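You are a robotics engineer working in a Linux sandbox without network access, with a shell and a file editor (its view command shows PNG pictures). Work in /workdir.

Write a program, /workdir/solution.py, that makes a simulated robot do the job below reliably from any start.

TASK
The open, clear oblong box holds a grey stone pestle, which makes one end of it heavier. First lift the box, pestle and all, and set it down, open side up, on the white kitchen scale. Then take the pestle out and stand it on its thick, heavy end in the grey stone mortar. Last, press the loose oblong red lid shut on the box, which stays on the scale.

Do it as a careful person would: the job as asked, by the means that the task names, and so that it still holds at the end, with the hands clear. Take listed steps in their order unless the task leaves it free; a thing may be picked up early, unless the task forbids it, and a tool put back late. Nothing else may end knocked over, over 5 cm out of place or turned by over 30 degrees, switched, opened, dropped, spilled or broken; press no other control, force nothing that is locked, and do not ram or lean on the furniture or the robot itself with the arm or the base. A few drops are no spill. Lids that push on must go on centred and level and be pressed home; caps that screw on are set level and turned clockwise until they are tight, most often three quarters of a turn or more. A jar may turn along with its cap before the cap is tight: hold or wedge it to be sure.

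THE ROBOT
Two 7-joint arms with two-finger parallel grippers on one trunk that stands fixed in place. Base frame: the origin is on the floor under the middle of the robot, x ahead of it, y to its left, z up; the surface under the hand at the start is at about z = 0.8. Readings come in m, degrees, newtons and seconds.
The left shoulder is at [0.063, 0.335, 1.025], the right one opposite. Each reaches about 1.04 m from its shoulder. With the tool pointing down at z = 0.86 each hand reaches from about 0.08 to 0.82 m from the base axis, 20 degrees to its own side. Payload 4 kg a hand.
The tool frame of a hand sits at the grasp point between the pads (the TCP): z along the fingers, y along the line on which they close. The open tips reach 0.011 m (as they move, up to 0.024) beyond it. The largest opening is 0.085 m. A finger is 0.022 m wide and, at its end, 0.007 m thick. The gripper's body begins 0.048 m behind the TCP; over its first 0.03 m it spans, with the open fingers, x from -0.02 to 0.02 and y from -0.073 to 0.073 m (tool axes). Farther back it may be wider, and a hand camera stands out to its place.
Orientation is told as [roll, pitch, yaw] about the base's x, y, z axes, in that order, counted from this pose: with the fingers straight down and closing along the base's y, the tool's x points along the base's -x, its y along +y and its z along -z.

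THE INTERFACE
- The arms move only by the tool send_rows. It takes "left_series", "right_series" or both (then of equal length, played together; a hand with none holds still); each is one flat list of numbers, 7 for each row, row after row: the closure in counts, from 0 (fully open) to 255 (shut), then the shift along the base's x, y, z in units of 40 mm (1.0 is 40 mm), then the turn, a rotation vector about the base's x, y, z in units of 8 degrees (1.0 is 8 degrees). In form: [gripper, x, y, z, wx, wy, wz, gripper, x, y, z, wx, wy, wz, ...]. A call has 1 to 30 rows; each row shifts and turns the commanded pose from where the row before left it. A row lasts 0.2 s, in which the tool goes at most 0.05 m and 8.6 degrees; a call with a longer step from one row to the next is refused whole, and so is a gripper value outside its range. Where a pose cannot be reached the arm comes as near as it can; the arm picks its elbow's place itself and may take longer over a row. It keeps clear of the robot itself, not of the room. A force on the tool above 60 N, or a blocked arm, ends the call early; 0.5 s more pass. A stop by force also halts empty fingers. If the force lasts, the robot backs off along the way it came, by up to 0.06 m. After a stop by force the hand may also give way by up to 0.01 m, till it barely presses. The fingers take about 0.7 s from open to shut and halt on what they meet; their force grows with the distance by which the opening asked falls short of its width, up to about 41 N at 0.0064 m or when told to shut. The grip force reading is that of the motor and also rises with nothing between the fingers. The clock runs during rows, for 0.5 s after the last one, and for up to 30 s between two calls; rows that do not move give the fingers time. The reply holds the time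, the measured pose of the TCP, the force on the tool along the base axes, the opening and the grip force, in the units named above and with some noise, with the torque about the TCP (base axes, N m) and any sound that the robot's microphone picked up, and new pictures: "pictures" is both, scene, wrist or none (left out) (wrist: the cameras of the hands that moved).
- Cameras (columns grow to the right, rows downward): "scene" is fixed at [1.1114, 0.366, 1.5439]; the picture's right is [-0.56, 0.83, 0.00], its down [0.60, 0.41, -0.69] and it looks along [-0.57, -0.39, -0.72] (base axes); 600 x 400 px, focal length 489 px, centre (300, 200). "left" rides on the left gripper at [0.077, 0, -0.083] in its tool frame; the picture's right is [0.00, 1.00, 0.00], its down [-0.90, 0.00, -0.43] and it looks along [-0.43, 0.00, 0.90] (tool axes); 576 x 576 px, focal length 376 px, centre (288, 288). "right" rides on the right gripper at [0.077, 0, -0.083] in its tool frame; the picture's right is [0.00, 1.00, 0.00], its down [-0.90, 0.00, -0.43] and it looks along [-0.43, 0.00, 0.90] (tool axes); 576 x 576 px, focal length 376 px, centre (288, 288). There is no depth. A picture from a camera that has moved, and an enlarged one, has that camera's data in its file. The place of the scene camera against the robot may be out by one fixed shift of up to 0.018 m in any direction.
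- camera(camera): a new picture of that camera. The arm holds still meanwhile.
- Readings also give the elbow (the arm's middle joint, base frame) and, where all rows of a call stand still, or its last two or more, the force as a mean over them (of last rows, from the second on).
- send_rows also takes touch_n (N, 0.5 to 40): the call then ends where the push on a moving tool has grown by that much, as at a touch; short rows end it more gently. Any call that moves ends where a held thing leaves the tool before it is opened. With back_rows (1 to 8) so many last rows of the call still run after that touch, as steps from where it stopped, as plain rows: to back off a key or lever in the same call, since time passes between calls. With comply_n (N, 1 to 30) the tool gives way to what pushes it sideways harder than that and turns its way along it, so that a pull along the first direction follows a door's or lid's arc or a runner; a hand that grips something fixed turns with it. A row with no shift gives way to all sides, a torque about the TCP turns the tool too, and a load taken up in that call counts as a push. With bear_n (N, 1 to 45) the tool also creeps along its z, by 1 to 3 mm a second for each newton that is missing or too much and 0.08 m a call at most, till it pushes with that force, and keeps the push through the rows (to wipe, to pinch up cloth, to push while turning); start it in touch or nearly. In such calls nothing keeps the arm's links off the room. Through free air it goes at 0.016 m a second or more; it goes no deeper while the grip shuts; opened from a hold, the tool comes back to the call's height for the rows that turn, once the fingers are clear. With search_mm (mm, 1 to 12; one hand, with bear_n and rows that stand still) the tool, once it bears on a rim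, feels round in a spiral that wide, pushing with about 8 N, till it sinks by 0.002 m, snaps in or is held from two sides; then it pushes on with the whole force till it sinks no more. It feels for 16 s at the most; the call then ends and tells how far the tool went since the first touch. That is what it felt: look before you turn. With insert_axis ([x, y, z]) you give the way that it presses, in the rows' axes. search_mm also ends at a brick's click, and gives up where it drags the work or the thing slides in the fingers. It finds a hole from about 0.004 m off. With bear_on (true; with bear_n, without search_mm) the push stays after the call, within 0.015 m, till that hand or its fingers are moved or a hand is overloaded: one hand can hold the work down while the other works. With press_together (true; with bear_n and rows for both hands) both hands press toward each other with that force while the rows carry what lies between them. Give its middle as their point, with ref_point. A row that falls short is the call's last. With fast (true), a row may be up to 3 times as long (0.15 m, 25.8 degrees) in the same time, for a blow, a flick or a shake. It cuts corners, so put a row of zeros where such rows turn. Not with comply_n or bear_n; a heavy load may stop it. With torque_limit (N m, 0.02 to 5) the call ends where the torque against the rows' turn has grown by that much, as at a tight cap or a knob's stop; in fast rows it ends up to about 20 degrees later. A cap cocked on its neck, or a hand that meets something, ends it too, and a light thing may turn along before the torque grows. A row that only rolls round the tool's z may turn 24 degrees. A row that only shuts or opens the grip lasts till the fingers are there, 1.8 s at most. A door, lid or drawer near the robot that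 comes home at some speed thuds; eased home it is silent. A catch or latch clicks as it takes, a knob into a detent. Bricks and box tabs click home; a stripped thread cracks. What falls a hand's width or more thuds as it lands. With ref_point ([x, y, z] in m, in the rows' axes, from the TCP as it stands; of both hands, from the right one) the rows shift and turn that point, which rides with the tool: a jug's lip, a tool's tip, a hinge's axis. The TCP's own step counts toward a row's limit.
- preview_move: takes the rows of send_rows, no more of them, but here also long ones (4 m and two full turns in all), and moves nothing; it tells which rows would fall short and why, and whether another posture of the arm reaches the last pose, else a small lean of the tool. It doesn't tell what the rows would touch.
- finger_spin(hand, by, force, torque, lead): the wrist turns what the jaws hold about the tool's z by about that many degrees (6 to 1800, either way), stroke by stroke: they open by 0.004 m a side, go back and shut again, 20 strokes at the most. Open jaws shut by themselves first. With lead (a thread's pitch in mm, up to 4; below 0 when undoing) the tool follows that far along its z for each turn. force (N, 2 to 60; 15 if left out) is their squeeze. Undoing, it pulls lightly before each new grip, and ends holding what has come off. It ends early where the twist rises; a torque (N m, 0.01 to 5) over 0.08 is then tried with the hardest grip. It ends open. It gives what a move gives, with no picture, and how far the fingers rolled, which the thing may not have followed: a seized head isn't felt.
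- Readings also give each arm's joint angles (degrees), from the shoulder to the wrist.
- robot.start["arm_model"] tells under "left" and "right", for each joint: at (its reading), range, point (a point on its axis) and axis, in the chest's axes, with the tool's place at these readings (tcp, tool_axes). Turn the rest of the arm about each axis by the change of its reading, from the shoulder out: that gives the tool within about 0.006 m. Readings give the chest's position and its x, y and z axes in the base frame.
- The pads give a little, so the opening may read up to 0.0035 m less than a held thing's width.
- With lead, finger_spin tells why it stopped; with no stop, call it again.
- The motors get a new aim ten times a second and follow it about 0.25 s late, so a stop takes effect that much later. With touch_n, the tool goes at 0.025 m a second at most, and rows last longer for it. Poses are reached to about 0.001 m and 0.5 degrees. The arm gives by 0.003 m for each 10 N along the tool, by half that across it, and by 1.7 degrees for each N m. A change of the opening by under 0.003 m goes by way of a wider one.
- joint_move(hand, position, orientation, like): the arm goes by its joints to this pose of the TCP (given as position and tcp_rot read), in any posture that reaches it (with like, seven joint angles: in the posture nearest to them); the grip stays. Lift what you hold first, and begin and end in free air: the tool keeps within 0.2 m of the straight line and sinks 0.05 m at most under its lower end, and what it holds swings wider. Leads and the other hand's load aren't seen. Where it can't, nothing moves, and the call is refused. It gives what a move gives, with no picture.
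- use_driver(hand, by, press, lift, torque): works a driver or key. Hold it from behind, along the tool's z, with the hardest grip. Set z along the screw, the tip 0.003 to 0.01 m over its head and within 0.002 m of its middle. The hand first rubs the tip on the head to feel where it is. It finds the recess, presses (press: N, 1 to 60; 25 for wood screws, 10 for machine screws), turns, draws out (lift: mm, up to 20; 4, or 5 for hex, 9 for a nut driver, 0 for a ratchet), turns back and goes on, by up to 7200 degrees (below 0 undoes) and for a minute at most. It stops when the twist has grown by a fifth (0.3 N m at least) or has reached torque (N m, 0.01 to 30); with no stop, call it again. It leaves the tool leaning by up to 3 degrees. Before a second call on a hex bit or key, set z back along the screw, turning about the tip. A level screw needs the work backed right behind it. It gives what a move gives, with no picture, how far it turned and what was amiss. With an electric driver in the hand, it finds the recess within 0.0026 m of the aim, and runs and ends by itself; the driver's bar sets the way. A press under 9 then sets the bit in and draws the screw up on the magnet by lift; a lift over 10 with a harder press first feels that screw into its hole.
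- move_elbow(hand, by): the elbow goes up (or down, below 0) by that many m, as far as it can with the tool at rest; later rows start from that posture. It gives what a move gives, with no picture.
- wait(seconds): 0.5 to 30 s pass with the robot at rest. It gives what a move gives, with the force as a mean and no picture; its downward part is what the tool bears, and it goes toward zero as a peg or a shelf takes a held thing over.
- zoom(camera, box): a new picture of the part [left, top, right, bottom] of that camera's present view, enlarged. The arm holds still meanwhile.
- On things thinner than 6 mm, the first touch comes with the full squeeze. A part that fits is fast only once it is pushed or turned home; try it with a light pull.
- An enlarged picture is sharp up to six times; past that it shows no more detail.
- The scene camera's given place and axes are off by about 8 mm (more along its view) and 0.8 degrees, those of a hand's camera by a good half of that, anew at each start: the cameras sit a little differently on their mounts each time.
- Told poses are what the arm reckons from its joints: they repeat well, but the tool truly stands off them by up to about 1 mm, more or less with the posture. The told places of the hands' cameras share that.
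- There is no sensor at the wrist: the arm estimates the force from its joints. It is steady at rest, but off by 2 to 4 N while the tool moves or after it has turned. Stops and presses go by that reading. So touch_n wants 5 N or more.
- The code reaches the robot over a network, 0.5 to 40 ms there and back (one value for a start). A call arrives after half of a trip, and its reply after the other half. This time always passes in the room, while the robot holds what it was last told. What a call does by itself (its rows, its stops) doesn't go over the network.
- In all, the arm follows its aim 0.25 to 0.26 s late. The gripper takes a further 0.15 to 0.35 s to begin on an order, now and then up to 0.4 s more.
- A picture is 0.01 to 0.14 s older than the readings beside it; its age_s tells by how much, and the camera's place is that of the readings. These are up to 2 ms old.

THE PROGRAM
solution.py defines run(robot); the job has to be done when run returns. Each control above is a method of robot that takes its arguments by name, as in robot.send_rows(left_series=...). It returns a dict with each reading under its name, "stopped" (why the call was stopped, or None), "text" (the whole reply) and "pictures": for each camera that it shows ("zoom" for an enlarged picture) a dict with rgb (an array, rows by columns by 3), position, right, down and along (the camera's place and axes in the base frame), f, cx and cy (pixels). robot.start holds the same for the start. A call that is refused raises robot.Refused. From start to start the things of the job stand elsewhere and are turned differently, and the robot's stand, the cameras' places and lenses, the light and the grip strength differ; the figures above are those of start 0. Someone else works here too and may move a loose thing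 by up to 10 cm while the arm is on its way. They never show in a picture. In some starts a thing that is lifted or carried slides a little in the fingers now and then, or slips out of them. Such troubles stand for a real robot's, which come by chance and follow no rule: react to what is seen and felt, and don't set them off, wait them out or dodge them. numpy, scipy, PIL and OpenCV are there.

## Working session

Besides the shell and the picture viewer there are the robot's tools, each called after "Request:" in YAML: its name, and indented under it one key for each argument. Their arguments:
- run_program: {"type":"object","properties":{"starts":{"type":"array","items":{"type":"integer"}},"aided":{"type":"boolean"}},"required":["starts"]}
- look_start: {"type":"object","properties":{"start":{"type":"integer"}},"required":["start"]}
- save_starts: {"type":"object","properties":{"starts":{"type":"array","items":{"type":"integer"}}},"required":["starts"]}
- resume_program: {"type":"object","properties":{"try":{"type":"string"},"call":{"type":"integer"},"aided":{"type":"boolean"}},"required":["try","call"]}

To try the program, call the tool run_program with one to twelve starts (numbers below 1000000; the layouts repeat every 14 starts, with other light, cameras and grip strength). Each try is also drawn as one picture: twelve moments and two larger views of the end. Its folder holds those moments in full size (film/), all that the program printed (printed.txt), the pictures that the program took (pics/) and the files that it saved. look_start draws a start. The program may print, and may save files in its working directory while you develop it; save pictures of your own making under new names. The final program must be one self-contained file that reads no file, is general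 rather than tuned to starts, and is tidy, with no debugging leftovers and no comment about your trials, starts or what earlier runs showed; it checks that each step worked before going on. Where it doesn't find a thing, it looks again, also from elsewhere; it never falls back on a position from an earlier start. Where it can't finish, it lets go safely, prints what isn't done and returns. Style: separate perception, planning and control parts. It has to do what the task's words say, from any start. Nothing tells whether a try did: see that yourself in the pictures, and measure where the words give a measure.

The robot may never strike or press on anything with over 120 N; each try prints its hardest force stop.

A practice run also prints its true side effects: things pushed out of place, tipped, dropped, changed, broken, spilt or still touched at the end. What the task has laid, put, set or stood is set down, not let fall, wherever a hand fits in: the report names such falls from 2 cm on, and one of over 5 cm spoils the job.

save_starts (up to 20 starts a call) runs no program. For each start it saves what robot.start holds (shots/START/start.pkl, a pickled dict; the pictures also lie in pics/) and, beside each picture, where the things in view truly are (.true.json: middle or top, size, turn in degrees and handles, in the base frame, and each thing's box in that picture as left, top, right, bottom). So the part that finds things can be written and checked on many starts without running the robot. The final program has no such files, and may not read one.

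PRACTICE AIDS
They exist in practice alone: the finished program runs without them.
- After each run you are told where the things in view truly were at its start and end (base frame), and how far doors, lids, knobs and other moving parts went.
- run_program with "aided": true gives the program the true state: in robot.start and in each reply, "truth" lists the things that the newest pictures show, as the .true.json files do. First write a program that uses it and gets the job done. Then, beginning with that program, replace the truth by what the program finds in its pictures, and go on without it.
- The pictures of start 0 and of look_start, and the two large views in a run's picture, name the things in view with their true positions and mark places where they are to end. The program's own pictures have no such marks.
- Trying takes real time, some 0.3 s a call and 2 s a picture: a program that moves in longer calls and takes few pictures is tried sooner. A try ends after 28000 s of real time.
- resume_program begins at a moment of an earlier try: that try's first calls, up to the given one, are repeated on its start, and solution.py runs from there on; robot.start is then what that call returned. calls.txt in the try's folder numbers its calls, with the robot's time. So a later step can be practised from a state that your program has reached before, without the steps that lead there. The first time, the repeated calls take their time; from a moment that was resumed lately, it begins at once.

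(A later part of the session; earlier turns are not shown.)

```bash
cd /workdir && cat src/dev_log.py rep.sh build.sh tmp/dl2.py
```

```text
import builtins, io, pickle, time, traceback
np.set_printoptions(linewidth=200, precision=4, suppress=True)
OUT=io.StringIO(); LOG=[]; TRUTH={}; NOW=[0,0]
def print(*a): OUT.write('%.0fs #%d '%tuple(NOW)+' '.join(map(str,a))+'\n')
_call=Link.call
def call(self,name,**a):
    r=_call(self,name,**a); NOW[0]=self.readings['time']; NOW[1]+=1
    for t in r.get('truth') or []: TRUTH[t['name']]=t
    if r.get('stopped'): print('   stop',name,r['stopped'][11:100])
    return r
Link.call=call
def TT(n):
    t=TRUTH.get({'box':'food box','scale':'kitchen scale pan'}.get(n,n))
    if not t: return None
    if n=='box': return shift(*t['centre'])@spin('z',t['yaw'])@shift(z=0.0305)
    if n=='lid': return shift(*t['centre'])@spin('z',t['yaw'])@shift(z=0.0088)
    if n=='pestle': return shift(*t['centre'])@spin('z',t['yaw'])@spin('y',-t['tilt'])
    if n=='mortar': return shift(*(t.get('top') or t['centre'])[:2],0.89)
    if n=='scale': return shift(*t['top'])@spin('z',t['yaw']+90)@shift(-0.018)
def show(n,P):
    if P is None: return f'{n} NONE'
    s=f'{n} {P[:3,3]} yaw {bearing(P[:3,0]):.1f} tilt {tilt(P):.1f}'; T=TT(n)
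    if T is not None: s+=f'  err {((P[:3,3]-T[:3,3])*1e3).round(1)} {(bearing(P[:3,0])-bearing(T[:3,0])+90)%180-90:.1f} true tilt {TRUTH.get({"box":"food box"}.get(n,n),{}).get("tilt")}'
    return s
_picture=Hand.picture
def picture(self):
    p=_picture(self); q=dict(p); q['rgb']=cv2.imencode('.png',p['rgb'])[1]
    LOG.append(dict(n=NOW[1],side=self.side,pic=q,truth=dict(TRUTH),pose=self.pose,width=self.width,mount=self.mount)); return p
Hand.picture=picture
def wrap(owner,name,after):
    f=owner[name] if isinstance(owner,dict) else getattr(owner,name)
    def g(*a,**k):
        t0=time.process_time(); r=f(*a,**k); after(r,time.process_time()-t0,*a); return r
    g.__name__=name
    owner.__setitem__(name,g) if isinstance(owner,dict) else setattr(owner,name,g)
G=globals()
wrap(Workplace,'recognise',lambda r,t,s,n,sight,hint,reach:print('see',show(n,r),'far' if reach>0.2 else '','(%.1fs)'%t))
wrap(G,'calibrate',lambda r,t,*a:print('calibrate',(r[0][:3,3]*1e3).round(1),Rotation.from_matrix(r[0][:3,:3]).as_rotvec(degrees=True).round(2),round(r[1],4),'(%.1fs)'%t))
wrap(G,'follow_lid',lambda r,t,*a:print('follow',show('lid',r)))
wrap(G,'find_box',lambda r,t,v,h,reach,s:reach<0.05 and print('recheck',show('box',r)))
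wrap(G,'best_route',lambda r,t,h,p,*a:print('  route',r.hand.side,'%d/%d cost %.2f (%.1fs)'%(r.index,len(p),r.cost,t)))
wrap(Hand,'feel',lambda r,t,h,p,f:print('  feel',f,r,((h.pose[:3,3]-np.reshape(p,(-1,4,4))[-1][:3,3])*1e3).round(1),'F',h.reading('wrist_force')))
wrap(Hand,'press',lambda r,t,h,f:print('  press',round(r,1),h.pose[:3,3],h.reading('wrist_force')))
def state(r,t,*a):
    l,b=TRUTH.get('lid'),TRUTH.get('food box')
    if l and b: print('   truth lid',l['centre'],l['yaw'],l['tilt'],'box',b['centre'],b['yaw'],b['tilt'])
wrap(Job,'carry_lid',state)
wrap(Hand,'grip',lambda r,t,h,o:o==0 and print('  shut',h.width))
def lag(what):
    def after(r,t,h,*a):
        d,an=difference(h.aimed,h.pose)
        if np.linalg.norm(d)>0.004 or np.linalg.norm(an)>2: print('  lag',what,h.side,(d*1e3).round(0),an.round(0),'at',h.aimed[:3,3],'q',h.posture,'want',a[0] if what=='hop' else '')
    return after
wrap(Hand,'hop',lag('hop')); wrap(Hand,'follow',lag('follow'))
for n in ('box_onto_scale','pestle_into_mortar','lid_onto_box','press_lid','nudge'): wrap(Job,n,lambda r,t,*a,n=n:print('STEP',n,r))
_run=run
def run(robot):
    for t in robot.start.get('truth') or []: TRUTH[t['name']]=t
    try: _run(robot)
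    except Exception: traceback.print_exc(file=OUT); builtins.print('CRASH')
    pickle.dump(LOG,open('log.pkl','wb')); open('out.txt','w').write(OUT.getvalue()); builtins.print(OUT.getvalue().splitlines()[-1])
#!/bin/sh
# brief report of runs: ./rep.sh 031 [from-pattern]
for d in runs/$1*; do echo == $d; grep -v 'route\|STEP .* False\|STEP lid_onto\|force on the tool changed' $d/out.txt | sed 's/true tilt/tt/; s/the commanded pose.*//; s/(\([0-9.]*\)s)//; s/  */ /g' | cut -c1-150 | awk -v p="${2:-STEP pestle_into_mortar True}" '$0~p{f=1} f||/: |stop|NONE|lag hop/' | head -${3:-45}; done
#!/bin/sh
cd /workdir; cat src/a_common.py src/b[0-9]*.py src/c_planning.py src/c2_paths.py src/d_control.py src/e[0-9]*.py "$@" > solution.py; python3 -m py_compile solution.py; wc -l solution.py
import pickle,glob,time,sys,os
import numpy as np
np.set_printoptions(linewidth=200,precision=4,suppress=True)
for f in ['src/a_common.py']+sorted(glob.glob('src/b[0-9]*.py'))+['src/c_planning.py','src/c2_paths.py']: exec(compile(open(f).read(),f,'exec'))
def load(run):
    run=glob.glob('runs/%s*'%run)[0]
    L=pickle.load(open(run+'/log.pkl','rb'))
    for e in L:
        e['pic']['rgb']=cv2.imdecode(e['pic']['rgb'],1)
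    return L
def V(e): return View(e['pic'],e['mount'] if e['mount'] is not None else np.eye(4),e['width'])
def pair(L,n):
    i=[k for k,e in enumerate(L) if e['n']==n][0]
    return [V(L[i-1]),V(L[i])],L[i]
def TT(e,n):
    t=e['truth'].get({'box':'food box','scale':'kitchen scale pan'}.get(n,n))
    if not t: return None
    if n=='box': return shift(*t['centre'])@spin('z',t['yaw'])@shift(z=0.0305)
    if n=='lid': return shift(*t['centre'])@spin('z',t['yaw'])@shift(z=0.0088)
    if n=='pestle': return shift(*t['centre'])@spin('z',t['yaw'])@spin('y',-t['tilt'])
    if n=='mortar': return shift(*(t.get('top') or t['centre'])[:2],0.89)
    if n=='scale': return shift(*t['top'])@spin('z',t['yaw']+90)@shift(-0.018)
def save(name,ims,cols,size=None):
    ims=[np.clip(np.dstack([i]*3) if i.ndim==2 else i,0,255).astype(np.uint8) for i in ims]
    if size: ims=[cv2.resize(i,(size,round(size*i.shape[0]/i.shape[1])),interpolation=cv2.INTER_AREA) for i in ims]
    h=max(i.shape[0] for i in ims); w=max(i.shape[1] for i in ims); rows=-(-len(ims)//cols)
    o=np.zeros((rows*h,cols*w,3),np.uint8)
    for k,i in enumerate(ims): o[k//cols*h:k//cols*h+i.shape[0],k%cols*w:k%cols*w+i.shape[1]]=i
    cv2.imwrite(name,o[...,::-1])
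def dots(v,P,col=(0,255,0),im=None):
    im=v.rgb.copy() if im is None else im
    for x,y in v.project(P[:,:3]):
        if 0<=x<im.shape[1]-0.5 and 0<=y<im.shape[0]-0.5: im[int(round(y)),int(round(x))]=col
    return im
```

Request:
run_program:
  starts: [204,205,206,207]
  aided: true

```text
start 204: the program ran to its end; ended at 328 s after 183 calls; force stops 0; side effects: none; picture: runs/031_start204/film.png
truly, at the start (base frame, m): food box middle [0.682, 0.261, 0.83], turned -139.0 degrees; kitchen scale pan top [0.557, 0.051, 0.818], turned -135.0 degrees; pestle middle [0.682, 0.259, 0.843], turned -130.0 degrees; mortar top [0.993, -0.138, 0.824], turned 175.0 degrees; tongs middle [0.382, -0.078, 0.815], turned -43.0 degrees; soup spoon middle [0.569, -0.159, 0.809], turned -131.0 degrees; kitchen scale tare button middle [0.445, 0.086, 0.819], slid to -0.0 (shut 0.0, open 0.002); kitchen scale middle [0.544, 0.064, 0.809], turned -135.0 degrees; bean tub lid middle [0.746, -0.131, 0.897], turned -135.0 degrees; steel mixing bowl middle [0.658, -0.304, 0.845], turned -135.0 degrees; bean tub middle [0.746, -0.131, 0.85], turned -135.0 degrees; leaf shred middle [0.759, 0.425, 0.801]; leaf shred middle [0.765, 0.416, 0.801]
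truly, at the end (base frame, m): food box middle [0.558, 0.045, 0.848], turned 75.0 degrees; pestle middle [0.983, -0.135, 0.899], turned -26.0 degrees; mortar top [0.993, -0.138, 0.824], turned 175.0 degrees; bean tub lid middle [0.746, -0.131, 0.897], turned -135.0 degrees; starch tub lid middle [0.863, -0.226, 0.897], turned -135.0 degrees; bean tub middle [0.746, -0.131, 0.85], turned -135.0 degrees; starch tub middle [0.863, -0.226, 0.85], turned -135.0 degrees; mortar middle [0.993, -0.138, 0.845], turned 175.0 degrees; steel mixing bowl middle [0.658, -0.304, 0.845], turned -135.0 degrees; soup spoon middle [0.569, -0.159, 0.809], turned -131.0 degrees; lid middle [0.558, 0.045, 0.877], turned -105.0 degrees; kitchen scale middle [0.545, 0.064, 0.809], turned -135.0 degrees
truly, parts that move: kitchen scale tare button slides from 0 (shut) to 2 (open) mm: -0 at the start, -0 to -0 on the way, -0 at the end
328s #181 The job is done.

start 205: the program ran to its end; ended at 454 s after 267 calls; force stops 0; side effects: none; picture: runs/031_start205/film.png
truly, at the start (base frame, m): food box middle [0.682, 0.19, 0.83], turned -139.0 degrees; kitchen scale pan top [0.557, -0.02, 0.818], turned -135.0 degrees; pestle middle [0.682, 0.188, 0.843], turned -130.0 degrees; mortar top [0.915, -0.048, 0.824], turned -45.0 degrees; tongs middle [0.382, -0.149, 0.815], turned -43.0 degrees; kitchen scale tare button middle [0.445, 0.015, 0.819], slid to -0.0 (shut 0.0, open 0.002); kitchen scale middle [0.544, -0.007, 0.809], turned -135.0 degrees; soup spoon middle [0.569, -0.23, 0.809], turned -131.0 degrees; bean tub lid middle [0.746, -0.201, 0.897], turned -135.0 degrees; bean tub middle [0.746, -0.201, 0.85], turned -135.0 degrees; steel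 mixing bowl middle [0.658, -0.375, 0.845], turned -135.0 degrees
truly, at the end (base frame, m): food box middle [0.566, -0.017, 0.848], turned -103.0 degrees; pestle middle [0.906, -0.042, 0.899], turned -98.0 degrees; mortar top [0.915, -0.048, 0.824], turned -45.0 degrees; bean tub lid middle [0.746, -0.201, 0.897], turned -135.0 degrees; bean tub middle [0.746, -0.201, 0.85], turned -135.0 degrees; lid middle [0.566, -0.017, 0.877], turned -103.0 degrees; mortar middle [0.915, -0.048, 0.845], turned -45.0 degrees; starch tub lid middle [0.863, -0.297, 0.897], turned -135.0 degrees; kitchen scale middle [0.545, -0.007, 0.809], turned -135.0 degrees; starch tub middle [0.863, -0.297, 0.85], turned -135.0 degrees; soup spoon middle [0.569, -0.23, 0.809], turned -131.0 degrees; steel mixing bowl middle [0.658, -0.375, 0.845], turned -135.0 degrees; glass paste bowl middle [0.923, 0.257, 0.832], turned -135.0 degrees; bean paste lump middle [0.955, 0.24, 0.812]; tongs middle [0.382, -0.149, 0.815], turned -43.0 degrees
truly, parts that move: kitchen scale tare button slides from 0 (shut) to 2 (open) mm: -0 at the start, -0 to -0 on the way, -0 at the end
454s #264 The job is done.

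start 206: the program ran to its end; ended at 457 s after 253 calls; force stops 0; side effects: none; picture: runs/031_start206/film.png
truly, at the start (base frame, m): food box middle [0.647, 0.225, 0.83], turned -139.0 degrees; kitchen scale pan top [0.522, 0.016, 0.818], turned -135.0 degrees; pestle middle [0.646, 0.224, 0.843], turned -130.0 degrees; tongs middle [0.347, -0.114, 0.815], turned -43.0 degrees; kitchen scale tare button middle [0.409, 0.05, 0.819], slid to -0.0 (shut 0.0, open 0.002); kitchen scale middle [0.509, 0.028, 0.809], turned -135.0 degrees; soup spoon middle [0.534, -0.194, 0.809], turned -131.0 degrees; leaf shred middle [0.724, 0.39, 0.801]; leaf shred middle [0.73, 0.381, 0.801]; bean tub lid middle [0.711, -0.166, 0.897], turned -135.0 degrees
truly, at the end (base frame, m): food box middle [0.512, -0.001, 0.848], turned -42.0 degrees; pestle middle [0.915, -0.115, 0.899], turned -25.0 degrees; bean tub lid middle [0.711, -0.166, 0.897], turned -135.0 degrees; bean tub middle [0.711, -0.166, 0.85], turned -135.0 degrees; mortar middle [0.928, -0.119, 0.845], turned 24.0 degrees; starch tub lid middle [0.827, -0.261, 0.897], turned -135.0 degrees; starch tub middle [0.827, -0.261, 0.85], turned -135.0 degrees; lid middle [0.511, -0.001, 0.879], turned 138.0 degrees; kitchen scale middle [0.509, 0.028, 0.809], turned -135.0 degrees; glass paste bowl middle [0.888, 0.293, 0.832], turned -135.0 degrees; steel mixing bowl middle [0.622, -0.339, 0.845], turned -135.0 degrees; soup spoon middle [0.534, -0.194, 0.809], turned -131.0 degrees; bean paste lump middle [0.907, 0.311, 0.811]
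truly, parts that move: kitchen scale tare button slides from 0 (shut) to 2 (open) mm: -0 at the start, -0 to -0 on the way, -0 at the end
457s #250 The job is done.

start 207: the program ran to its end; ended at 341 s after 197 calls; force stops 0; side effects: none; picture: runs/031_start207/film.png
truly, at the start (base frame, m): food box middle [0.398, 0.616, 0.83], turned -94.0 degrees; kitchen scale pan top [0.458, 0.38, 0.818], turned -90.0 degrees; pestle middle [0.399, 0.615, 0.843], turned -85.0 degrees; tongs middle [0.426, 0.165, 0.815], turned 2.0 degrees; kitchen scale middle [0.44, 0.38, 0.809], turned -90.0 degrees; lid middle [0.57, 0.6, 0.818], turned -90.0 degrees; kitchen scale tare button middle [0.354, 0.325, 0.819], slid to -0.0 (shut 0.0, open 0.002); bean tub lid middle [0.72, 0.385, 0.897], turned -90.0 degrees; bean tub middle [0.72, 0.385, 0.85], turned -90.0 degrees; soup spoon middle [0.615, 0.24, 0.809], turned -86.0 degrees; glass paste bowl middle [0.521, 0.834, 0.832], turned -90.0 degrees
truly, at the end (base frame, m): food box middle [0.473, 0.375, 0.848], turned 92.0 degrees; pestle middle [0.829, 0.602, 0.899], turned -37.0 degrees; mortar top [0.838, 0.596, 0.824], turned 176.0 degrees; bean tub lid middle [0.72, 0.385, 0.897], turned -90.0 degrees; starch tub lid middle [0.87, 0.4, 0.897], turned -90.0 degrees; bean tub middle [0.72, 0.385, 0.85], turned -90.0 degrees; mortar middle [0.838, 0.596, 0.845], turned 176.0 degrees; starch tub middle [0.87, 0.4, 0.85], turned -90.0 degrees; lid middle [0.473, 0.375, 0.877], turned -89.0 degrees; steel mixing bowl middle [0.78, 0.2, 0.845], turned -90.0 degrees; soup spoon middle [0.615, 0.24, 0.809], turned -86.0 degrees; kitchen scale middle [0.44, 0.38, 0.809], turned -90.0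 degrees
truly, parts that move: kitchen scale tare button slides from 0 (shut) to 2 (open) mm: -0 at the start, -0 to -0 on the way, -0 at the end
341s #196 The job is done.
```

```bash
cd /workdir; ./rep.sh 031 "STEP pestle_into_mortar True" 60
```

```text
== runs/031_start204
48s #29 see mortar NONE far 
55s #35 see mortar NONE far 
238s #123 STEP pestle_into_mortar True
248s #129 see lid [0.7922 0.128 0.8283] yaw 45.0 tilt 1.1 err [0.2 1. 1.5] -0.0 tt 0 
257s #135 see box [0.558 0.0485 0.8789] yaw 76.3 tilt 0.0 err [-0. -0.5 0.4] 0.3 tt 0 
268s #142 recheck box [0.5576 0.0479 0.8789] yaw 76.2 tilt 0.0 err [-0.4 -1.1 0.4] 0.2 tt 0
276s #146 follow lid [0.7919 0.1279 0.8272] yaw -134.8 tilt 0.0 err [-0.1 0.9 0.4] 0.2 tt 0
280s #148 feel 6 False [-0.2 -1. 2.1] F [-0.8 1.9 0.7]
281s #149 shut 0.0118
288s #151 lag follow left [ 0. -2. 6.] [-0. -1. -0.] at [ 0.536 -0.0292 0.9086] q [ 40.5 38.4 2.1 77.3 3.8 54.6 -26.9] want 
288s #151 feel 10 False [ 0.2 -2. 5.6] F [-0.9 -0.4 6.2]
290s #154 truth lid [0.559, 0.045, 0.879] -105.0 0 box [0.558, 0.045, 0.848] 75.0 0
299s #162 see lid [0.5584 0.0451 0.8874] yaw 75.3 tilt 1.0 err [-0.6 0.1 -0.4] 0.3 tt 0 
303s #164 shut 0.0
306s #166 feel 6 True [ 0.1 -0.3 6. ] F [-1.3 -0.1 1.7]
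309s #167 press 43.0 [0.5606 0.0436 0.9049] [-10.2 4.6 41.5]
312s #168 lag follow left [ -2. 1. -27.] [1. 1. 0.] at [0.5606 0.0436 1.0208] q [ 29.6 38.7 0.1 60.4 -0.2 80.7 -29.5] want 
318s #175 see lid [0.5583 0.0449 0.8861] yaw 75.4 tilt 1.1 err [ 0.3 -0.1 0.3] 0.4 tt 0 
318s #175 STEP press_lid True
328s #181 see mortar [ 0.9937 -0.138 0.8902] yaw 0.0 tilt 0.0 err [ 0.7 -0. 0.2] 0.0 tt 0 
328s #181 see pestle [ 0.9824 -0.1356 0.8985] yaw 5.5 tilt 87.4 err [-0.6 -0.6 -0.5] 31.5 tt 93 
328s #181 STEP pestle_into_mortar True
328s #181 The job is done.
== runs/031_start205
130s #78 box_onto_scale: the box has tilted in the fingers
220s #130 pestle_into_mortar: the pestle is not firmly in the fingers (opening 0.0000 m)
285s #165 STEP pestle_into_mortar True
294s #171 see lid [0.791 0.0578 0.8264] yaw 45.1 tilt 0.9 err [-1. 0.8 -0.4] 0.1 tt 0 
301s #177 see box [ 0.549 -0.0178 0.8776] yaw 76.1 tilt 0.0 err [-1. 0.2 -0.9] 0.1 tt 0 
313s #184 recheck box [ 0.5487 -0.0183 0.8776] yaw 76.1 tilt 0.0 err [-1.3 -0.3 -0.9] 0.1 tt 0
321s #188 follow lid [0.7906 0.0572 0.8259] yaw -134.8 tilt 0.0 err [-1.4 0.2 -0.9] 0.2 tt 0
324s #190 feel 6 False [ 0.4 -0.9 2.4] F [-2. 0.2 4. ]
326s #191 shut 0.012
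332s #193 stop send_rows row 19 (left hand): the held thing left the tool; 
332s #193 feel 10 True [-4. -0.8 8. ] F [-1.6 1.1 1. ]
335s #196 truth lid [0.546, -0.018, 0.884] -102.0 10 box [0.552, -0.02, 0.848] -103.0 0
346s #204 see lid [ 0.5439 -0.0169 0.8903] yaw 77.6 tilt 10.1 err [-2.1 1.1 -2.5] -0.4 tt 10 
353s #206 shut 0.0
356s #208 feel 6 False [ 0.1 0. -0.5] F [-0.7 0.9 1.1]
359s #210 STEP nudge None
369s #218 see lid [ 0.5562 -0.0207 0.8854] yaw 77.3 tilt 0.3 err [-0.8 0.3 -2.4] 0.3 tt 0 
375s #220 shut 0.0
378s #222 feel 6 True [-0.5 0.3 7.2] F [-2.8 1.3 0.3]
380s #223 press 42.0 [ 0.5573 -0.0219 0.9043] [-9.4 6.9 40.3]
383s #224 lag follow left [ -2. 1. -28.] [ 0. 1. -0.] at [ 0.5573 -0.0219 1.019 ] q [35.3 44.2 0.5 50.5 -0.4 85.2 10. ] want 
389s #231 see lid [ 0.5563 -0.0209 0.8842] yaw 77.2 tilt 0.8 err [-0.7 0.1 -1.6] 0.2 tt 0 
389s #231 STEP press_lid True
396s #237 see mortar [ 0.9145 -0.0475 0.8889] yaw 0.0 tilt 0.0 err [-0.5 0.5 -1.1] 0.0 tt 0 
396s #237 see pestle [ 0.9022 -0.0436 0.8992] yaw -6.7 tilt 81.0 err [-3.8 -1.6 0.2] -88.7 tt 93 
417s #243 stop send_rows row 6 (right hand): the arm was blocked (hand on something outside); 
417s #243 pestle_into_mortar: the right hand was stopped in row 6 (right hand): the arm was blocked (hand on something outside); 
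429s #251 see mortar [ 0.9144 -0.048 0.8889] yaw 0.0 tilt 0.0 err [-0.6 0. -1.1] 0.0 tt 0 
429s #251 see pestle [ 0.902 -0.0437 0.8996] yaw -6.6 tilt 81.2 err [-4. -1.7 0.6] -88.6 tt 93 
442s #256 stop send_rows row 7 (right hand): the arm was blocked (hand on something outside); 
442s #256 pestle_into_mortar: the right hand was stopped in row 7 (right hand): the arm was blocked (hand on something outside); 
454s #264 see mortar [ 0.9148 -0.0478 0.8889] yaw 0.0 tilt 0.0 err [-0.2 0.2 -1.1] 0.0 tt 0 
454s #264 see pestle [ 0.9022 -0.0437 0.898 ] yaw -7.3 tilt 87.2 err [-3.8 -1.7 -1. ] -89.3 tt 93 
454s #264 STEP pestle_into_mortar True
454s #264 The job is done.
== runs/031_start206
38s #28 see mortar NONE far 
46s #34 see mortar NONE far 
243s #134 STEP pestle_into_mortar True
262s #143 see lid [0.7549 0.0921 0.8262] yaw 45.2 tilt 1.2 err [-2.1 0.1 -0.6] 0.2 tt 0 
270s #149 see box [0.5171 0.0129 0.8778] yaw 137.2 tilt 0.0 err [-1.9 -0.1 -0.7] 0.2 tt 0 
286s #156 recheck box [0.5162 0.0131 0.8778] yaw 137.2 tilt 0.0 err [-2.8 0.1 -0.7] 0.2 tt 0
294s #160 follow lid [0.7547 0.0914 0.8271] yaw -134.8 tilt 0.0 err [-2.3 -0.6 0.3] 0.2 tt 0
297s #162 feel 6 False [ 0.7 -0.7 1.7] F [ 1.3 -0.3 2.7]
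299s #163 shut 0.012
307s #165 lag follow left [ 1. -1. 7.] [-0. 0. -0.] at [0.4593 0.0694 0.9074] q [ 25.4 31.8 -1.6 89.7 -10.5 61.6 111.3] want 
307s #165 feel 10 False [ 0.9 -0.6 6.7] F [-2.3 0.4 8.9]
310s #168 truth lid [0.511, 0.021, 0.888] 139.0 10 box [0.515, 0.009, 0.848] -43.0 0
320s #176 see lid [0.5086 0.0221 0.8945] yaw 139.1 tilt 10.7 err [-2.4 1.1 -2.3] 0.1 tt 10 
326s #178 shut 0.0
330s #180 feel 6 False [ 0.1 -0.3 -0.7] F [-3.2 0.3 0.3]
332s #182 STEP nudge None
345s #190 see lid [0.5164 0.0105 0.8911] yaw 137.3 tilt 6.7 err [-1.6 0.5 -2.7] 0.3 tt 7 
351s #192 shut 0.0
355s #194 feel 6 False [-0.4 -0. -0.7] F [-0.4 -0.6 2. ]
357s #196 STEP nudge None
366s #204 see lid [ 0.5087 -0.0007 0.8856] yaw 138.6 tilt 0.3 err [-1.3 -0.7 -2.2] 0.6 tt 0 
370s #206 shut 0.0
374s #208 feel 6 True [-0.1 -0.1 7.6] F [-1.3 -1.4 -0.7]
376s #209 press 40.6 [ 0.5097 -0.002 0.906 ] [-5.5 6.7 39.7]
379s #210 lag follow left [ -2. 1. -25.] [ 0. 1. -0.] at [ 0.5097 -0.002 1.0203] q [35.2 36.2 -2.4 64.7 1.5 79.1 7.7] want 
386s #217 see lid [ 0.5098 -0.0012 0.8854] yaw 138.6 tilt 0.7 err [-1.2 -0.2 -2.4] 0.6 tt 0 
386s #217 STEP press_lid True
394s #223 see mortar [ 0.9267 -0.1198 0.8901] yaw 0.0 tilt 0.0 err [-1.3 -0.8 0.1] 0.0 tt 0 
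394s #223 see pestle [ 0.9147 -0.115 0.9 ] yaw -48.6 tilt 81.0 err [-0.3 -0. 1. ] -23.6 tt 93 
411s #228 lag follow left [ 2. 6. 17.] [2. 2. 0.] at [ 0.8837 -0.0799 0.8886] q [ 14.9 80.9 -1.5 52.2 -138.5 56. -27.8] want 
411s #228 pestle_into_mortar: the left hand fell 0.018 m, 3 degrees short
414s #229 lag follow left [ -2. -6. -16.] [-2. -2. -0.] at [ 0.8856 -0.0737 1.1067] q [ 15.1 64. -2.1 57.2 -134.9 49.5 -36.1] want 
425s #236 see mortar [ 0.9267 -0.1198 0.8901] yaw 0.0 tilt 0.0 err [-1.3 -0.8 0.1] 0.0 tt 0 
425s #236 see pestle [ 0.9145 -0.1152 0.8994] yaw -38.1 tilt 81.1 err [-0.5 -0.2 0.4] -13.1 tt 93 
442s #241 lag follow left [-1. 4. 16.] [2. 3. 0.] at [ 0.8777 -0.0863 0.8879] q [ 39.3 82.7 42. 63.3 1.1 -59.8 137.6] want 
442s #241 pestle_into_mortar: the left hand fell 0.016 m, 4 degrees short
445s #242 lag follow left [ 1. -4. -17.] [-2. -3. -0.] at [ 0.8769 -0.0826 1.1057] q [ 40.8 66.4 44.5 66.9 10.9 -54.2 130.9] want 
457s #250 see mortar [ 0.9266 -0.1199 0.8901] yaw 0.0 tilt 0.0 err [-1.4 -0.9 0.1] 0.0 tt 0 
457s #250 see pestle [ 0.9145 -0.1151 0.8982] yaw -57.5 tilt 87.6 err [-0.5 -0.1 -0.8] -32.5 tt 93 
457s #250 STEP pestle_into_mortar True
457s #250 The job is done.
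== runs/031_start207
39s #28 see mortar NONE far 
192s #110 STEP pestle_into_mortar True
202s #116 see lid [0.5703 0.5988 0.8281] yaw 89.8 tilt 0.8 err [ 0.3 -1.2 1.3] -0.2 tt 0 
210s #122 see box [0.4593 0.3785 0.8789] yaw 90.4 tilt 0.0 err [ 0.3 -1.5 0.4] -0.6 tt 0 
224s #129 recheck box [0.4593 0.3785 0.8789] yaw -89.6 tilt 0.0 err [ 0.3 -1.5 0.4] -0.6 tt 0
231s #133 follow lid [0.5703 0.5988 0.8272] yaw -90.1 tilt 0.0 err [ 0.3 -1.2 0.4] -0.1 tt 0
235s #135 feel 6 False [ 0.2 -0.1 1.7] F [-0.2 -1.7 4. ]
236s #136 shut 0.012
243s #138 feel 10 True [-3.8 -1.2 8.5] F [ 1.8 0. -0.1]
246s #141 truth lid [0.458, 0.376, 0.884] -89.0 9 box [0.463, 0.376, 0.848] 93.0 0
255s #149 see lid [0.4557 0.3753 0.8916] yaw 90.6 tilt 12.6 err [-2.3 -0.7 -1.2] -0.4 tt 9 
263s #151 shut 0.0
267s #153 feel 6 False [-0. -0.4 -0.1] F [ 1.9 -0.2 1.3]
270s #155 STEP nudge None
278s #163 see lid [0.4709 0.3748 0.8868] yaw 91.5 tilt 0.4 err [-0.1 -1.2 -1. ] -0.5 tt 0 
284s #165 shut 0.0
287s #167 feel 6 True [0.5 0.4 6.7] F [-0.3 -1.5 2.7]
290s #168 press 39.9 [0.4721 0.375 0.9051] [-8.1 -1.5 39. ]
292s #169 lag follow left [ -2. 0. -21.] [-0. 1. -0.] at [0.4721 0.375 1.0207] q [-7.3 16.8 -1.3 95.2 0.6 67.9 50.8] want 
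299s #176 see lid [0.4706 0.3749 0.8859] yaw 91.7 tilt 2.9 err [-0.4 -1.1 0.1] -0.3 tt 0 
299s #176 STEP press_lid True
307s #182 see mortar [0.8388 0.5944 0.8902] yaw 0.0 tilt 0.0 err [ 0.8 -1.6 0.2] 0.0 tt 0 
307s #182 see pestle [0.8297 0.5965 0.8985] yaw 28.8 tilt 81.5 err [ 0.7 -5.5 -0.5] 65.8 tt 93 
325s #187 stop send_rows row 6 (left hand): the arm was blocked (forearm on something outside); 
325s #187 pestle_into_mortar: the left hand was stopped in row 6 (left hand): the arm was blocked (forearm on something outside); 
341s #196 see mortar [0.8386 0.595 0.8902] yaw 0.0 tilt 0.0 err [ 0.6 -1. 0.2] 0.0 tt 0 
341s #196 see pestle [0.8294 0.5968 0.8985] yaw 21.0 tilt 87.6 err [ 0.4 -5.2 -0.5] 58.0 tt 93 
341s #196 STEP pestle_into_mortar True
341s #196 The job is done.
```

View /workdir/runs/031_start206/film.png

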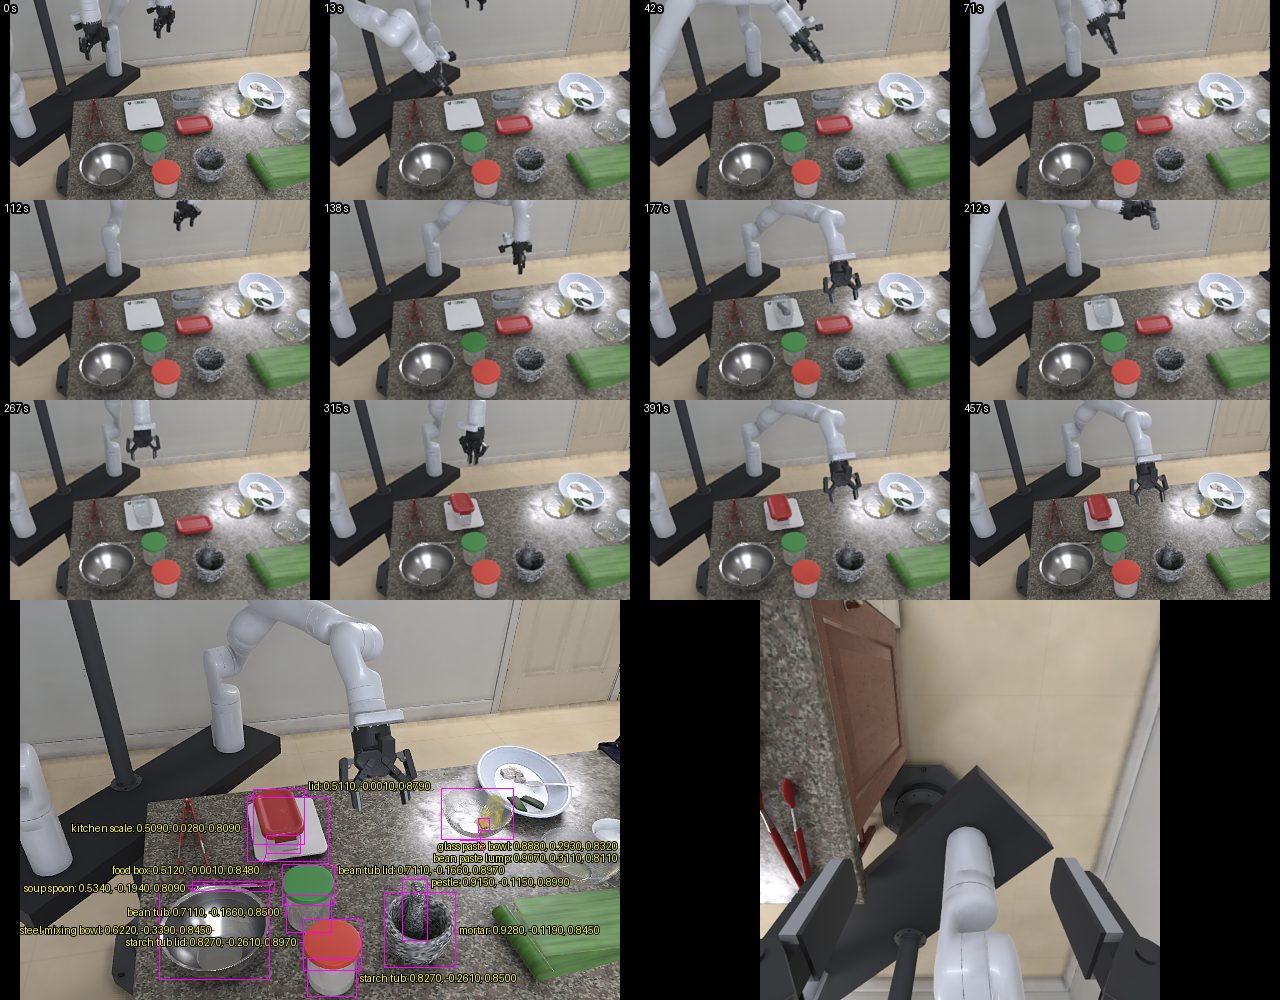

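```bash
cd /workdir && cat src/b2_stereo.py
```

```text
def sweep(first, second, normal, nearest, farthest):
    """Matches two views on the planes with that normal, within these distances from the first.

    Gives the rows and the columns of the pixels that match, and the points that they show.
    """
    def mean(image):
        return cv2.blur(image, (7, 7))

    def normalised(view):
        image = blurred(view.grey, 0.6)
        image = image - mean(image)
        return image / np.sqrt(mean(image * image) + 9) * view.clear

    baseline = second.pose[:3, 3] - first.pose[:3, 3]
    parallax = first.lens[0, 0] * np.linalg.norm(baseline) * abs(normal @ first.pose[:3, 2])
    count = int(parallax * (1 / nearest - 1 / farthest) / 0.8) + 5
    distances = 1 / np.linspace(1 / farthest, 1 / nearest, count)
    pattern, other = normalised(first), normalised(second)
    power = mean(pattern * pattern) + 0.05
    scores = np.empty((count, *pattern.shape), np.float32)
    for score, distance in zip(scores, distances):
        slide = np.eye(3) + np.outer(baseline, normal) / distance
        warp = np.linalg.inv(slide @ first.to_rays) @ second.to_rays
        warped = cv2.warpPerspective(other, warp, pattern.shape[::-1])
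        score[:] = mean(pattern * warped) / np.sqrt(power * (mean(warped * warped) + 0.05))
    best = scores[1:-1].argmax(0) + 1
    peak = [np.take_along_axis(scores, best[None] + step, 0)[0] for step in (-1, 0, 1)]
    np.put_along_axis(scores, np.clip(best + np.arange(-3, 4)[:, None, None], 0, count - 1), 0, 0)
    sure = first.clear & (peak[1] > np.maximum(0.7, scores.max(0) + 0.1))
    levels = np.where(sure, best, -9).astype(np.int16)
    cv2.filterSpeckles(levels, -9, 40, 1)
    rows, columns = np.nonzero(levels > 0)
    distance = np.interp((best + summit(*peak))[rows, columns], np.arange(count), distances)
    rays = first.rays(np.c_[columns, rows])
    depth = distance / np.maximum(-rays @ normal, 1e-3)
    return rows, columns, first.pose[:3, 3] + rays * depth[:, None]


def stereo(first, second, counter, target):
    """The points above the counter that two views agree on.

    Each row holds a point's place, its colour, and its speckle as a multiple of the counter's.
    """
    on_counter = align(first, second, np.r_[target[:2], counter])
    eye = first.pose[:3, 3]
    height, back = eye[2] - counter, (eye - target) * [1, 1, 0]
    sweeps = [sweep(first, second, UP, max(height - 0.2, 0.1), height + 0.01)]
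    if np.linalg.norm(back) > 0.3 * height:
        steep = unit(unit(back) + 0.3 * UP)
        distance = steep @ (eye - target)
        sweeps.append(sweep(first, second, steep, 0.65 * distance, distance + 0.08))
    rows, columns, points = (np.concatenate(parts) for parts in zip(*sweeps))
    speckle = np.sqrt(abs(cv2.cornerMinEigenVal(first.grey, 7, 1))) / (blurred(first.grey, 2) + 10)
    speckle /= np.median(ndimage.map_coordinates(speckle, on_counter.T[::-1], order=0))
    cloud = np.c_[points, first.rgb[rows, columns], speckle[rows, columns]]
    return cloud[(points[:, 2] > counter + 0.008) & (points[:, 2] < counter + 0.2)]


def thinned(points, cell):
    """One point for each cube of that size."""
    return points[np.unique(np.round(points[:, :3] / cell), axis=0, return_index=True)[1]]


def tall_points(cloud, counter):
    """The points high enough to be in a hand's way, without the strays of false matches."""
    points = thinned(cloud[cloud[:, 2] > counter + 0.05, :3], 0.005)
    return points[KDTree(points).query_ball_point(points, 0.03, return_length=True) >= 16]


def stone_points(cloud, speckle):
    """The grey points that are at least so speckled."""
    colours = cloud[:, 3:6]
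    grey = np.ptp(colours, axis=1) < 0.3 * colours.max(1) + 8
    return thinned(cloud[grey & (cloud[:, 6] > speckle), :3], 0.003)


class Turned:
    """A shape turned about its z axis, given by (radius, height) points of its section."""

    CELL, HALF = 0.0005, 240

    def __init__(self, section):
        self.section = np.array(section)
        solid = np.zeros((2 * self.HALF, self.HALF), np.uint8)
        cv2.fillPoly(solid, [np.int32(np.round(self.section / self.CELL + [0, self.HALF]))], 1)
        self.field = self.CELL * (ndimage.distance_transform_edt(1 - solid)
                                  - ndimage.distance_transform_edt(solid) + solid)

    def distance(self, points, centres, axes):
        """From each point to the surface, less than 0 inside; also how far along the axis it is."""
        offsets = points - centres[..., None, :]
        along = (offsets * axes[..., None, :]).sum(-1)
        radius = np.sqrt(np.maximum((offsets ** 2).sum(-1) - along ** 2, 0))
        cells = [along / self.CELL + self.HALF, radius / self.CELL]
        return ndimage.map_coordinates(self.field, cells, order=1, mode="nearest"), along

    def merit(self, points, centres, axes):
        """Counts the points on the surface, less those just off it."""
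        gaps = abs(self.distance(points, centres, axes)[0])
        return (gaps < 0.0025).sum(-1) - 0.5 * ((gaps > 0.004) & (gaps < 0.012)).sum(-1)

    def settle(self, points, centre, axis, upright=False):
        """The centre and the axis nearby that put the surface through the points."""
        def placed(values):
            return centre + values[:3], axis if upright else unit(axis + values[3:] / 0.05)

        points = points[abs(self.distance(points, centre, axis)[0]) < 0.015]
        values = np.zeros(6)
        for softness in (0.003, 0.001):
            values = least_squares(lambda v: np.r_[self.distance(points, *placed(v))[0], 0.01 * v],
                                   values, loss="arctan", f_scale=softness, max_nfev=30).x
        return placed(values)


PESTLE_HALF = 0.0755
PESTLE = Turned([(0, -PESTLE_HALF), (0.006, -PESTLE_HALF), (0.009, -0.069), (0.0102, -0.02),
                 (0.0108, -0.003), (0.0125, 0.01), (0.0195, 0.052), (0.0158, 0.07),
                 (0.011, PESTLE_HALF), (0, PESTLE_HALF)])
MORTAR_HEIGHT, MORTAR_DEPTH, MORTAR_RADIUS = 0.09, 0.066, 0.0575
MORTAR = Turned([(0, -0.066), (0.032, -0.066), (0.048, -0.043), (0.05, 0), (0.0535, 0.003),
                 (0.0575, 0.004), (0.0615, 0.003), (0.065, 0), (0.063, -0.05), (0.045, -0.09),
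                 (0, -0.09)])


def find_mortar(cloud, counter):
    """The mortar's pose, in the middle of its rim, or None."""
    points = stone_points(cloud, 0.3)
    height = counter + MORTAR_HEIGHT
    rim = points[abs(points[:, 2] - height) < 0.008]
    if len(rim) < 60:
        return None
    random = np.random.default_rng(0)
    spokes = MORTAR_RADIUS * unit(random.normal(size=(6000, 2)))
    cells, votes = np.unique(np.round((random.choice(rim, 6000)[:, :2] + spokes) / 0.008),
                             axis=0, return_counts=True)
    centres = np.insert(cells[np.argsort(-votes)[:40]] * 0.008, 2, height, axis=1)
    centre = centres[MORTAR.merit(points, centres, UP).argmax()]
    centre = MORTAR.settle(points, centre, UP, upright=True)[0]
    gaps, level = MORTAR.distance(points, centre, UP)
    on = abs(gaps) < 0.003
    sectors = np.unique(bearing((points[on & (level > -0.005)] - centre).T) // 20)
    whole = len(sectors) >= 11 and (on & (level < -0.015)).sum() > 100
    return shift(*centre[:2], height) if whole and abs(centre[2] - height) < 0.01 else None


def rod_guesses(cores):
    """Centres and axes of a few lines, about as long as the pestle, along which points crowd."""
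    ends = np.random.default_rng(0).choice(cores, (20000, 2))
    ends = ends[abs(np.linalg.norm(ends[:, 1] - ends[:, 0], axis=1) - 0.09) < 0.04]
    line = ends[:, :1] + np.linspace(0.1, 0.9, 9)[:, None] * (ends[:, 1:] - ends[:, :1])
    crowd = KDTree(cores).query_ball_point(line, 0.008, return_length=True)
    ends = ends[np.argsort(-np.sqrt(crowd).sum(1) - crowd.min(1))[:40:10]]
    return list(zip(ends.mean(1), unit(ends[:, 1] - ends[:, 0])))


def find_pestle(cloud, eye, hint, reach, mortar):
    """The pestle's pose within reach of the hint, with x toward its thick end, or None."""
    def best_fit(lines, slides):
        fits = [PESTLE.settle(points, centre + slide * axis, way * axis)
                for centre, axis in lines for slide in slides for way in (1, -1)]
        return max(fits, key=lambda fit: PESTLE.merit(points, *fit))

    points = stone_points(cloud, 1.25)
    points = points[np.linalg.norm(points[:, :2] - hint[:2, 3], axis=1) < reach + PESTLE_HALF]
    if mortar is not None:
        points = points[MORTAR.distance(points, mortar[:3, 3], UP)[0] > 0.005]
    if len(points) < 150:
        return None
    lines = rod_guesses(points + 0.012 * unit(points - eye)) + [(hint[:3, 3], hint[:3, 0])]
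    centre, axis = best_fit([best_fit(lines, [0])], np.linspace(-0.045, 0.045, 7))
    gaps, along = PESTLE.distance(points, centre, axis)
    slices = np.histogram(along[abs(gaps) < 0.0025], 15, (-PESTLE_HALF, PESTLE_HALF))[0]
    if (slices > 5).sum() < 9 or PESTLE.merit(points, centre, axis) < 180:
        return None
    return shift(*centre) @ spin("z", bearing(axis)) @ spin("y", -np.degrees(np.arcsin(axis[2])))
```

```bash
cd /workdir && for s in 205 206 207; do grep -n 'see pestle\|see mortar\|route' runs/031_start$s/out.txt | tail -16 | cut -c1-140; echo; done
```

```text
83:346s #204   route left 3/6 cost 0.18 (0.1s)
89:359s #210   route left 5/80 cost 0.16 (0.6s)
92:369s #218   route left 3/8 cost 0.24 (0.1s)
98:380s #223   route left 5/80 cost 0.07 (0.8s)
103:389s #231   route left 45/80 cost 0.27 (0.5s)
104:396s #237 see mortar [ 0.9145 -0.0475  0.8889] yaw 0.0 tilt 0.0  err [-0.5  0.5 -1.1] 0.0 true tilt 0  (0.1s)
105:396s #237 see pestle [ 0.9022 -0.0436  0.8992] yaw -6.7 tilt 81.0  err [-3.8 -1.6  0.2] -88.7 true tilt 93  (1.6s)
106:396s #237   route right 0/1 cost 2.34 (0.6s)
107:396s #237   route left 5/8 cost 0.57 (0.0s)
110:417s #243   route right 44/80 cost 0.52 (0.6s)
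111:429s #251 see mortar [ 0.9144 -0.048   0.8889] yaw 0.0 tilt 0.0  err [-0.6  0.  -1.1] 0.0 true tilt 0  (0.1s)
112:429s #251 see pestle [ 0.902  -0.0437  0.8996] yaw -6.6 tilt 81.2  err [-4.  -1.7  0.6] -88.6 true tilt 93  (1.2s)
113:429s #251   route right 0/1 cost 1.89 (0.6s)
116:442s #256   route right 44/80 cost 0.52 (0.7s)
117:454s #264 see mortar [ 0.9148 -0.0478  0.8889] yaw 0.0 tilt 0.0  err [-0.2  0.2 -1.1] 0.0 true tilt 0  (0.1s)
118:454s #264 see pestle [ 0.9022 -0.0437  0.898 ] yaw -7.3 tilt 87.2  err [-3.8 -1.7 -1. ] -89.3 true tilt 93  (1.5s)

75:332s #182   route left 5/80 cost 0.27 (0.7s)
77:345s #190   route left 0/6 cost 0.09 (0.1s)
83:357s #196   route left 5/80 cost 0.08 (0.7s)
86:366s #204   route left 3/8 cost 0.06 (0.1s)
92:376s #209   route left 5/80 cost 0.07 (0.8s)
97:386s #217   route left 36/80 cost 0.31 (0.6s)
98:394s #223 see mortar [ 0.9267 -0.1198  0.8901] yaw 0.0 tilt 0.0  err [-1.3 -0.8  0.1] 0.0 true tilt 0  (0.1s)
99:394s #223 see pestle [ 0.9147 -0.115   0.9   ] yaw -48.6 tilt 81.0  err [-0.3 -0.   1. ] -23.6 true tilt 93  (1.3s)
100:394s #223   route left 0/1 cost 5.92 (0.6s)
103:411s #228   route left 36/80 cost 0.55 (0.6s)
105:425s #236 see mortar [ 0.9267 -0.1198  0.8901] yaw 0.0 tilt 0.0  err [-1.3 -0.8  0.1] 0.0 true tilt 0  (0.1s)
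106:425s #236 see pestle [ 0.9145 -0.1152  0.8994] yaw -38.1 tilt 81.1  err [-0.5 -0.2  0.4] -13.1 true tilt 93  (1.3s)
107:425s #236   route left 0/1 cost 5.86 (0.6s)
110:442s #241   route left 36/80 cost 0.56 (0.7s)
112:457s #250 see mortar [ 0.9266 -0.1199  0.8901] yaw 0.0 tilt 0.0  err [-1.4 -0.9  0.1] 0.0 true tilt 0  (0.1s)
113:457s #250 see pestle [ 0.9145 -0.1151  0.8982] yaw -57.5 tilt 87.6  err [-0.5 -0.1 -0.8] -32.5 true tilt 93  (1.6s)

44:192s #110 see pestle [0.8295 0.5978 0.9167] yaw -5.8 tilt 86.0  err [ 0.5 -4.2 17.7] 31.2 true tilt 93  (1.6s)
46:192s #110   route left 6/80 cost 0.13 (0.7s)
48:202s #116   route left 6/80 cost 0.07 (0.7s)
50:210s #122   route left 7/48 cost 1.09 (1.2s)
60:246s #141   route left 5/80 cost 0.10 (0.7s)
62:255s #149   route left 3/6 cost 0.50 (0.1s)
68:270s #155   route left 6/80 cost 0.13 (0.7s)
71:278s #163   route left 3/8 cost 0.07 (0.1s)
77:290s #168   route left 5/80 cost 0.10 (0.7s)
82:299s #176   route left 45/80 cost 0.29 (0.5s)
83:307s #182 see mortar [0.8388 0.5944 0.8902] yaw 0.0 tilt 0.0  err [ 0.8 -1.6  0.2] 0.0 true tilt 0  (0.1s)
84:307s #182 see pestle [0.8297 0.5965 0.8985] yaw 28.8 tilt 81.5  err [ 0.7 -5.5 -0.5] 65.8 true tilt 93  (1.8s)
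85:307s #182   route left 0/1 cost 4.59 (0.5s)
88:325s #187   route left 44/80 cost 0.59 (0.7s)
89:341s #196 see mortar [0.8386 0.595  0.8902] yaw 0.0 tilt 0.0  err [ 0.6 -1.   0.2] 0.0 true tilt 0  (0.1s)
90:341s #196 see pestle [0.8294 0.5968 0.8985] yaw 21.0 tilt 87.6  err [ 0.4 -5.2 -0.5] 58.0 true tilt 93  (1.6s)
```

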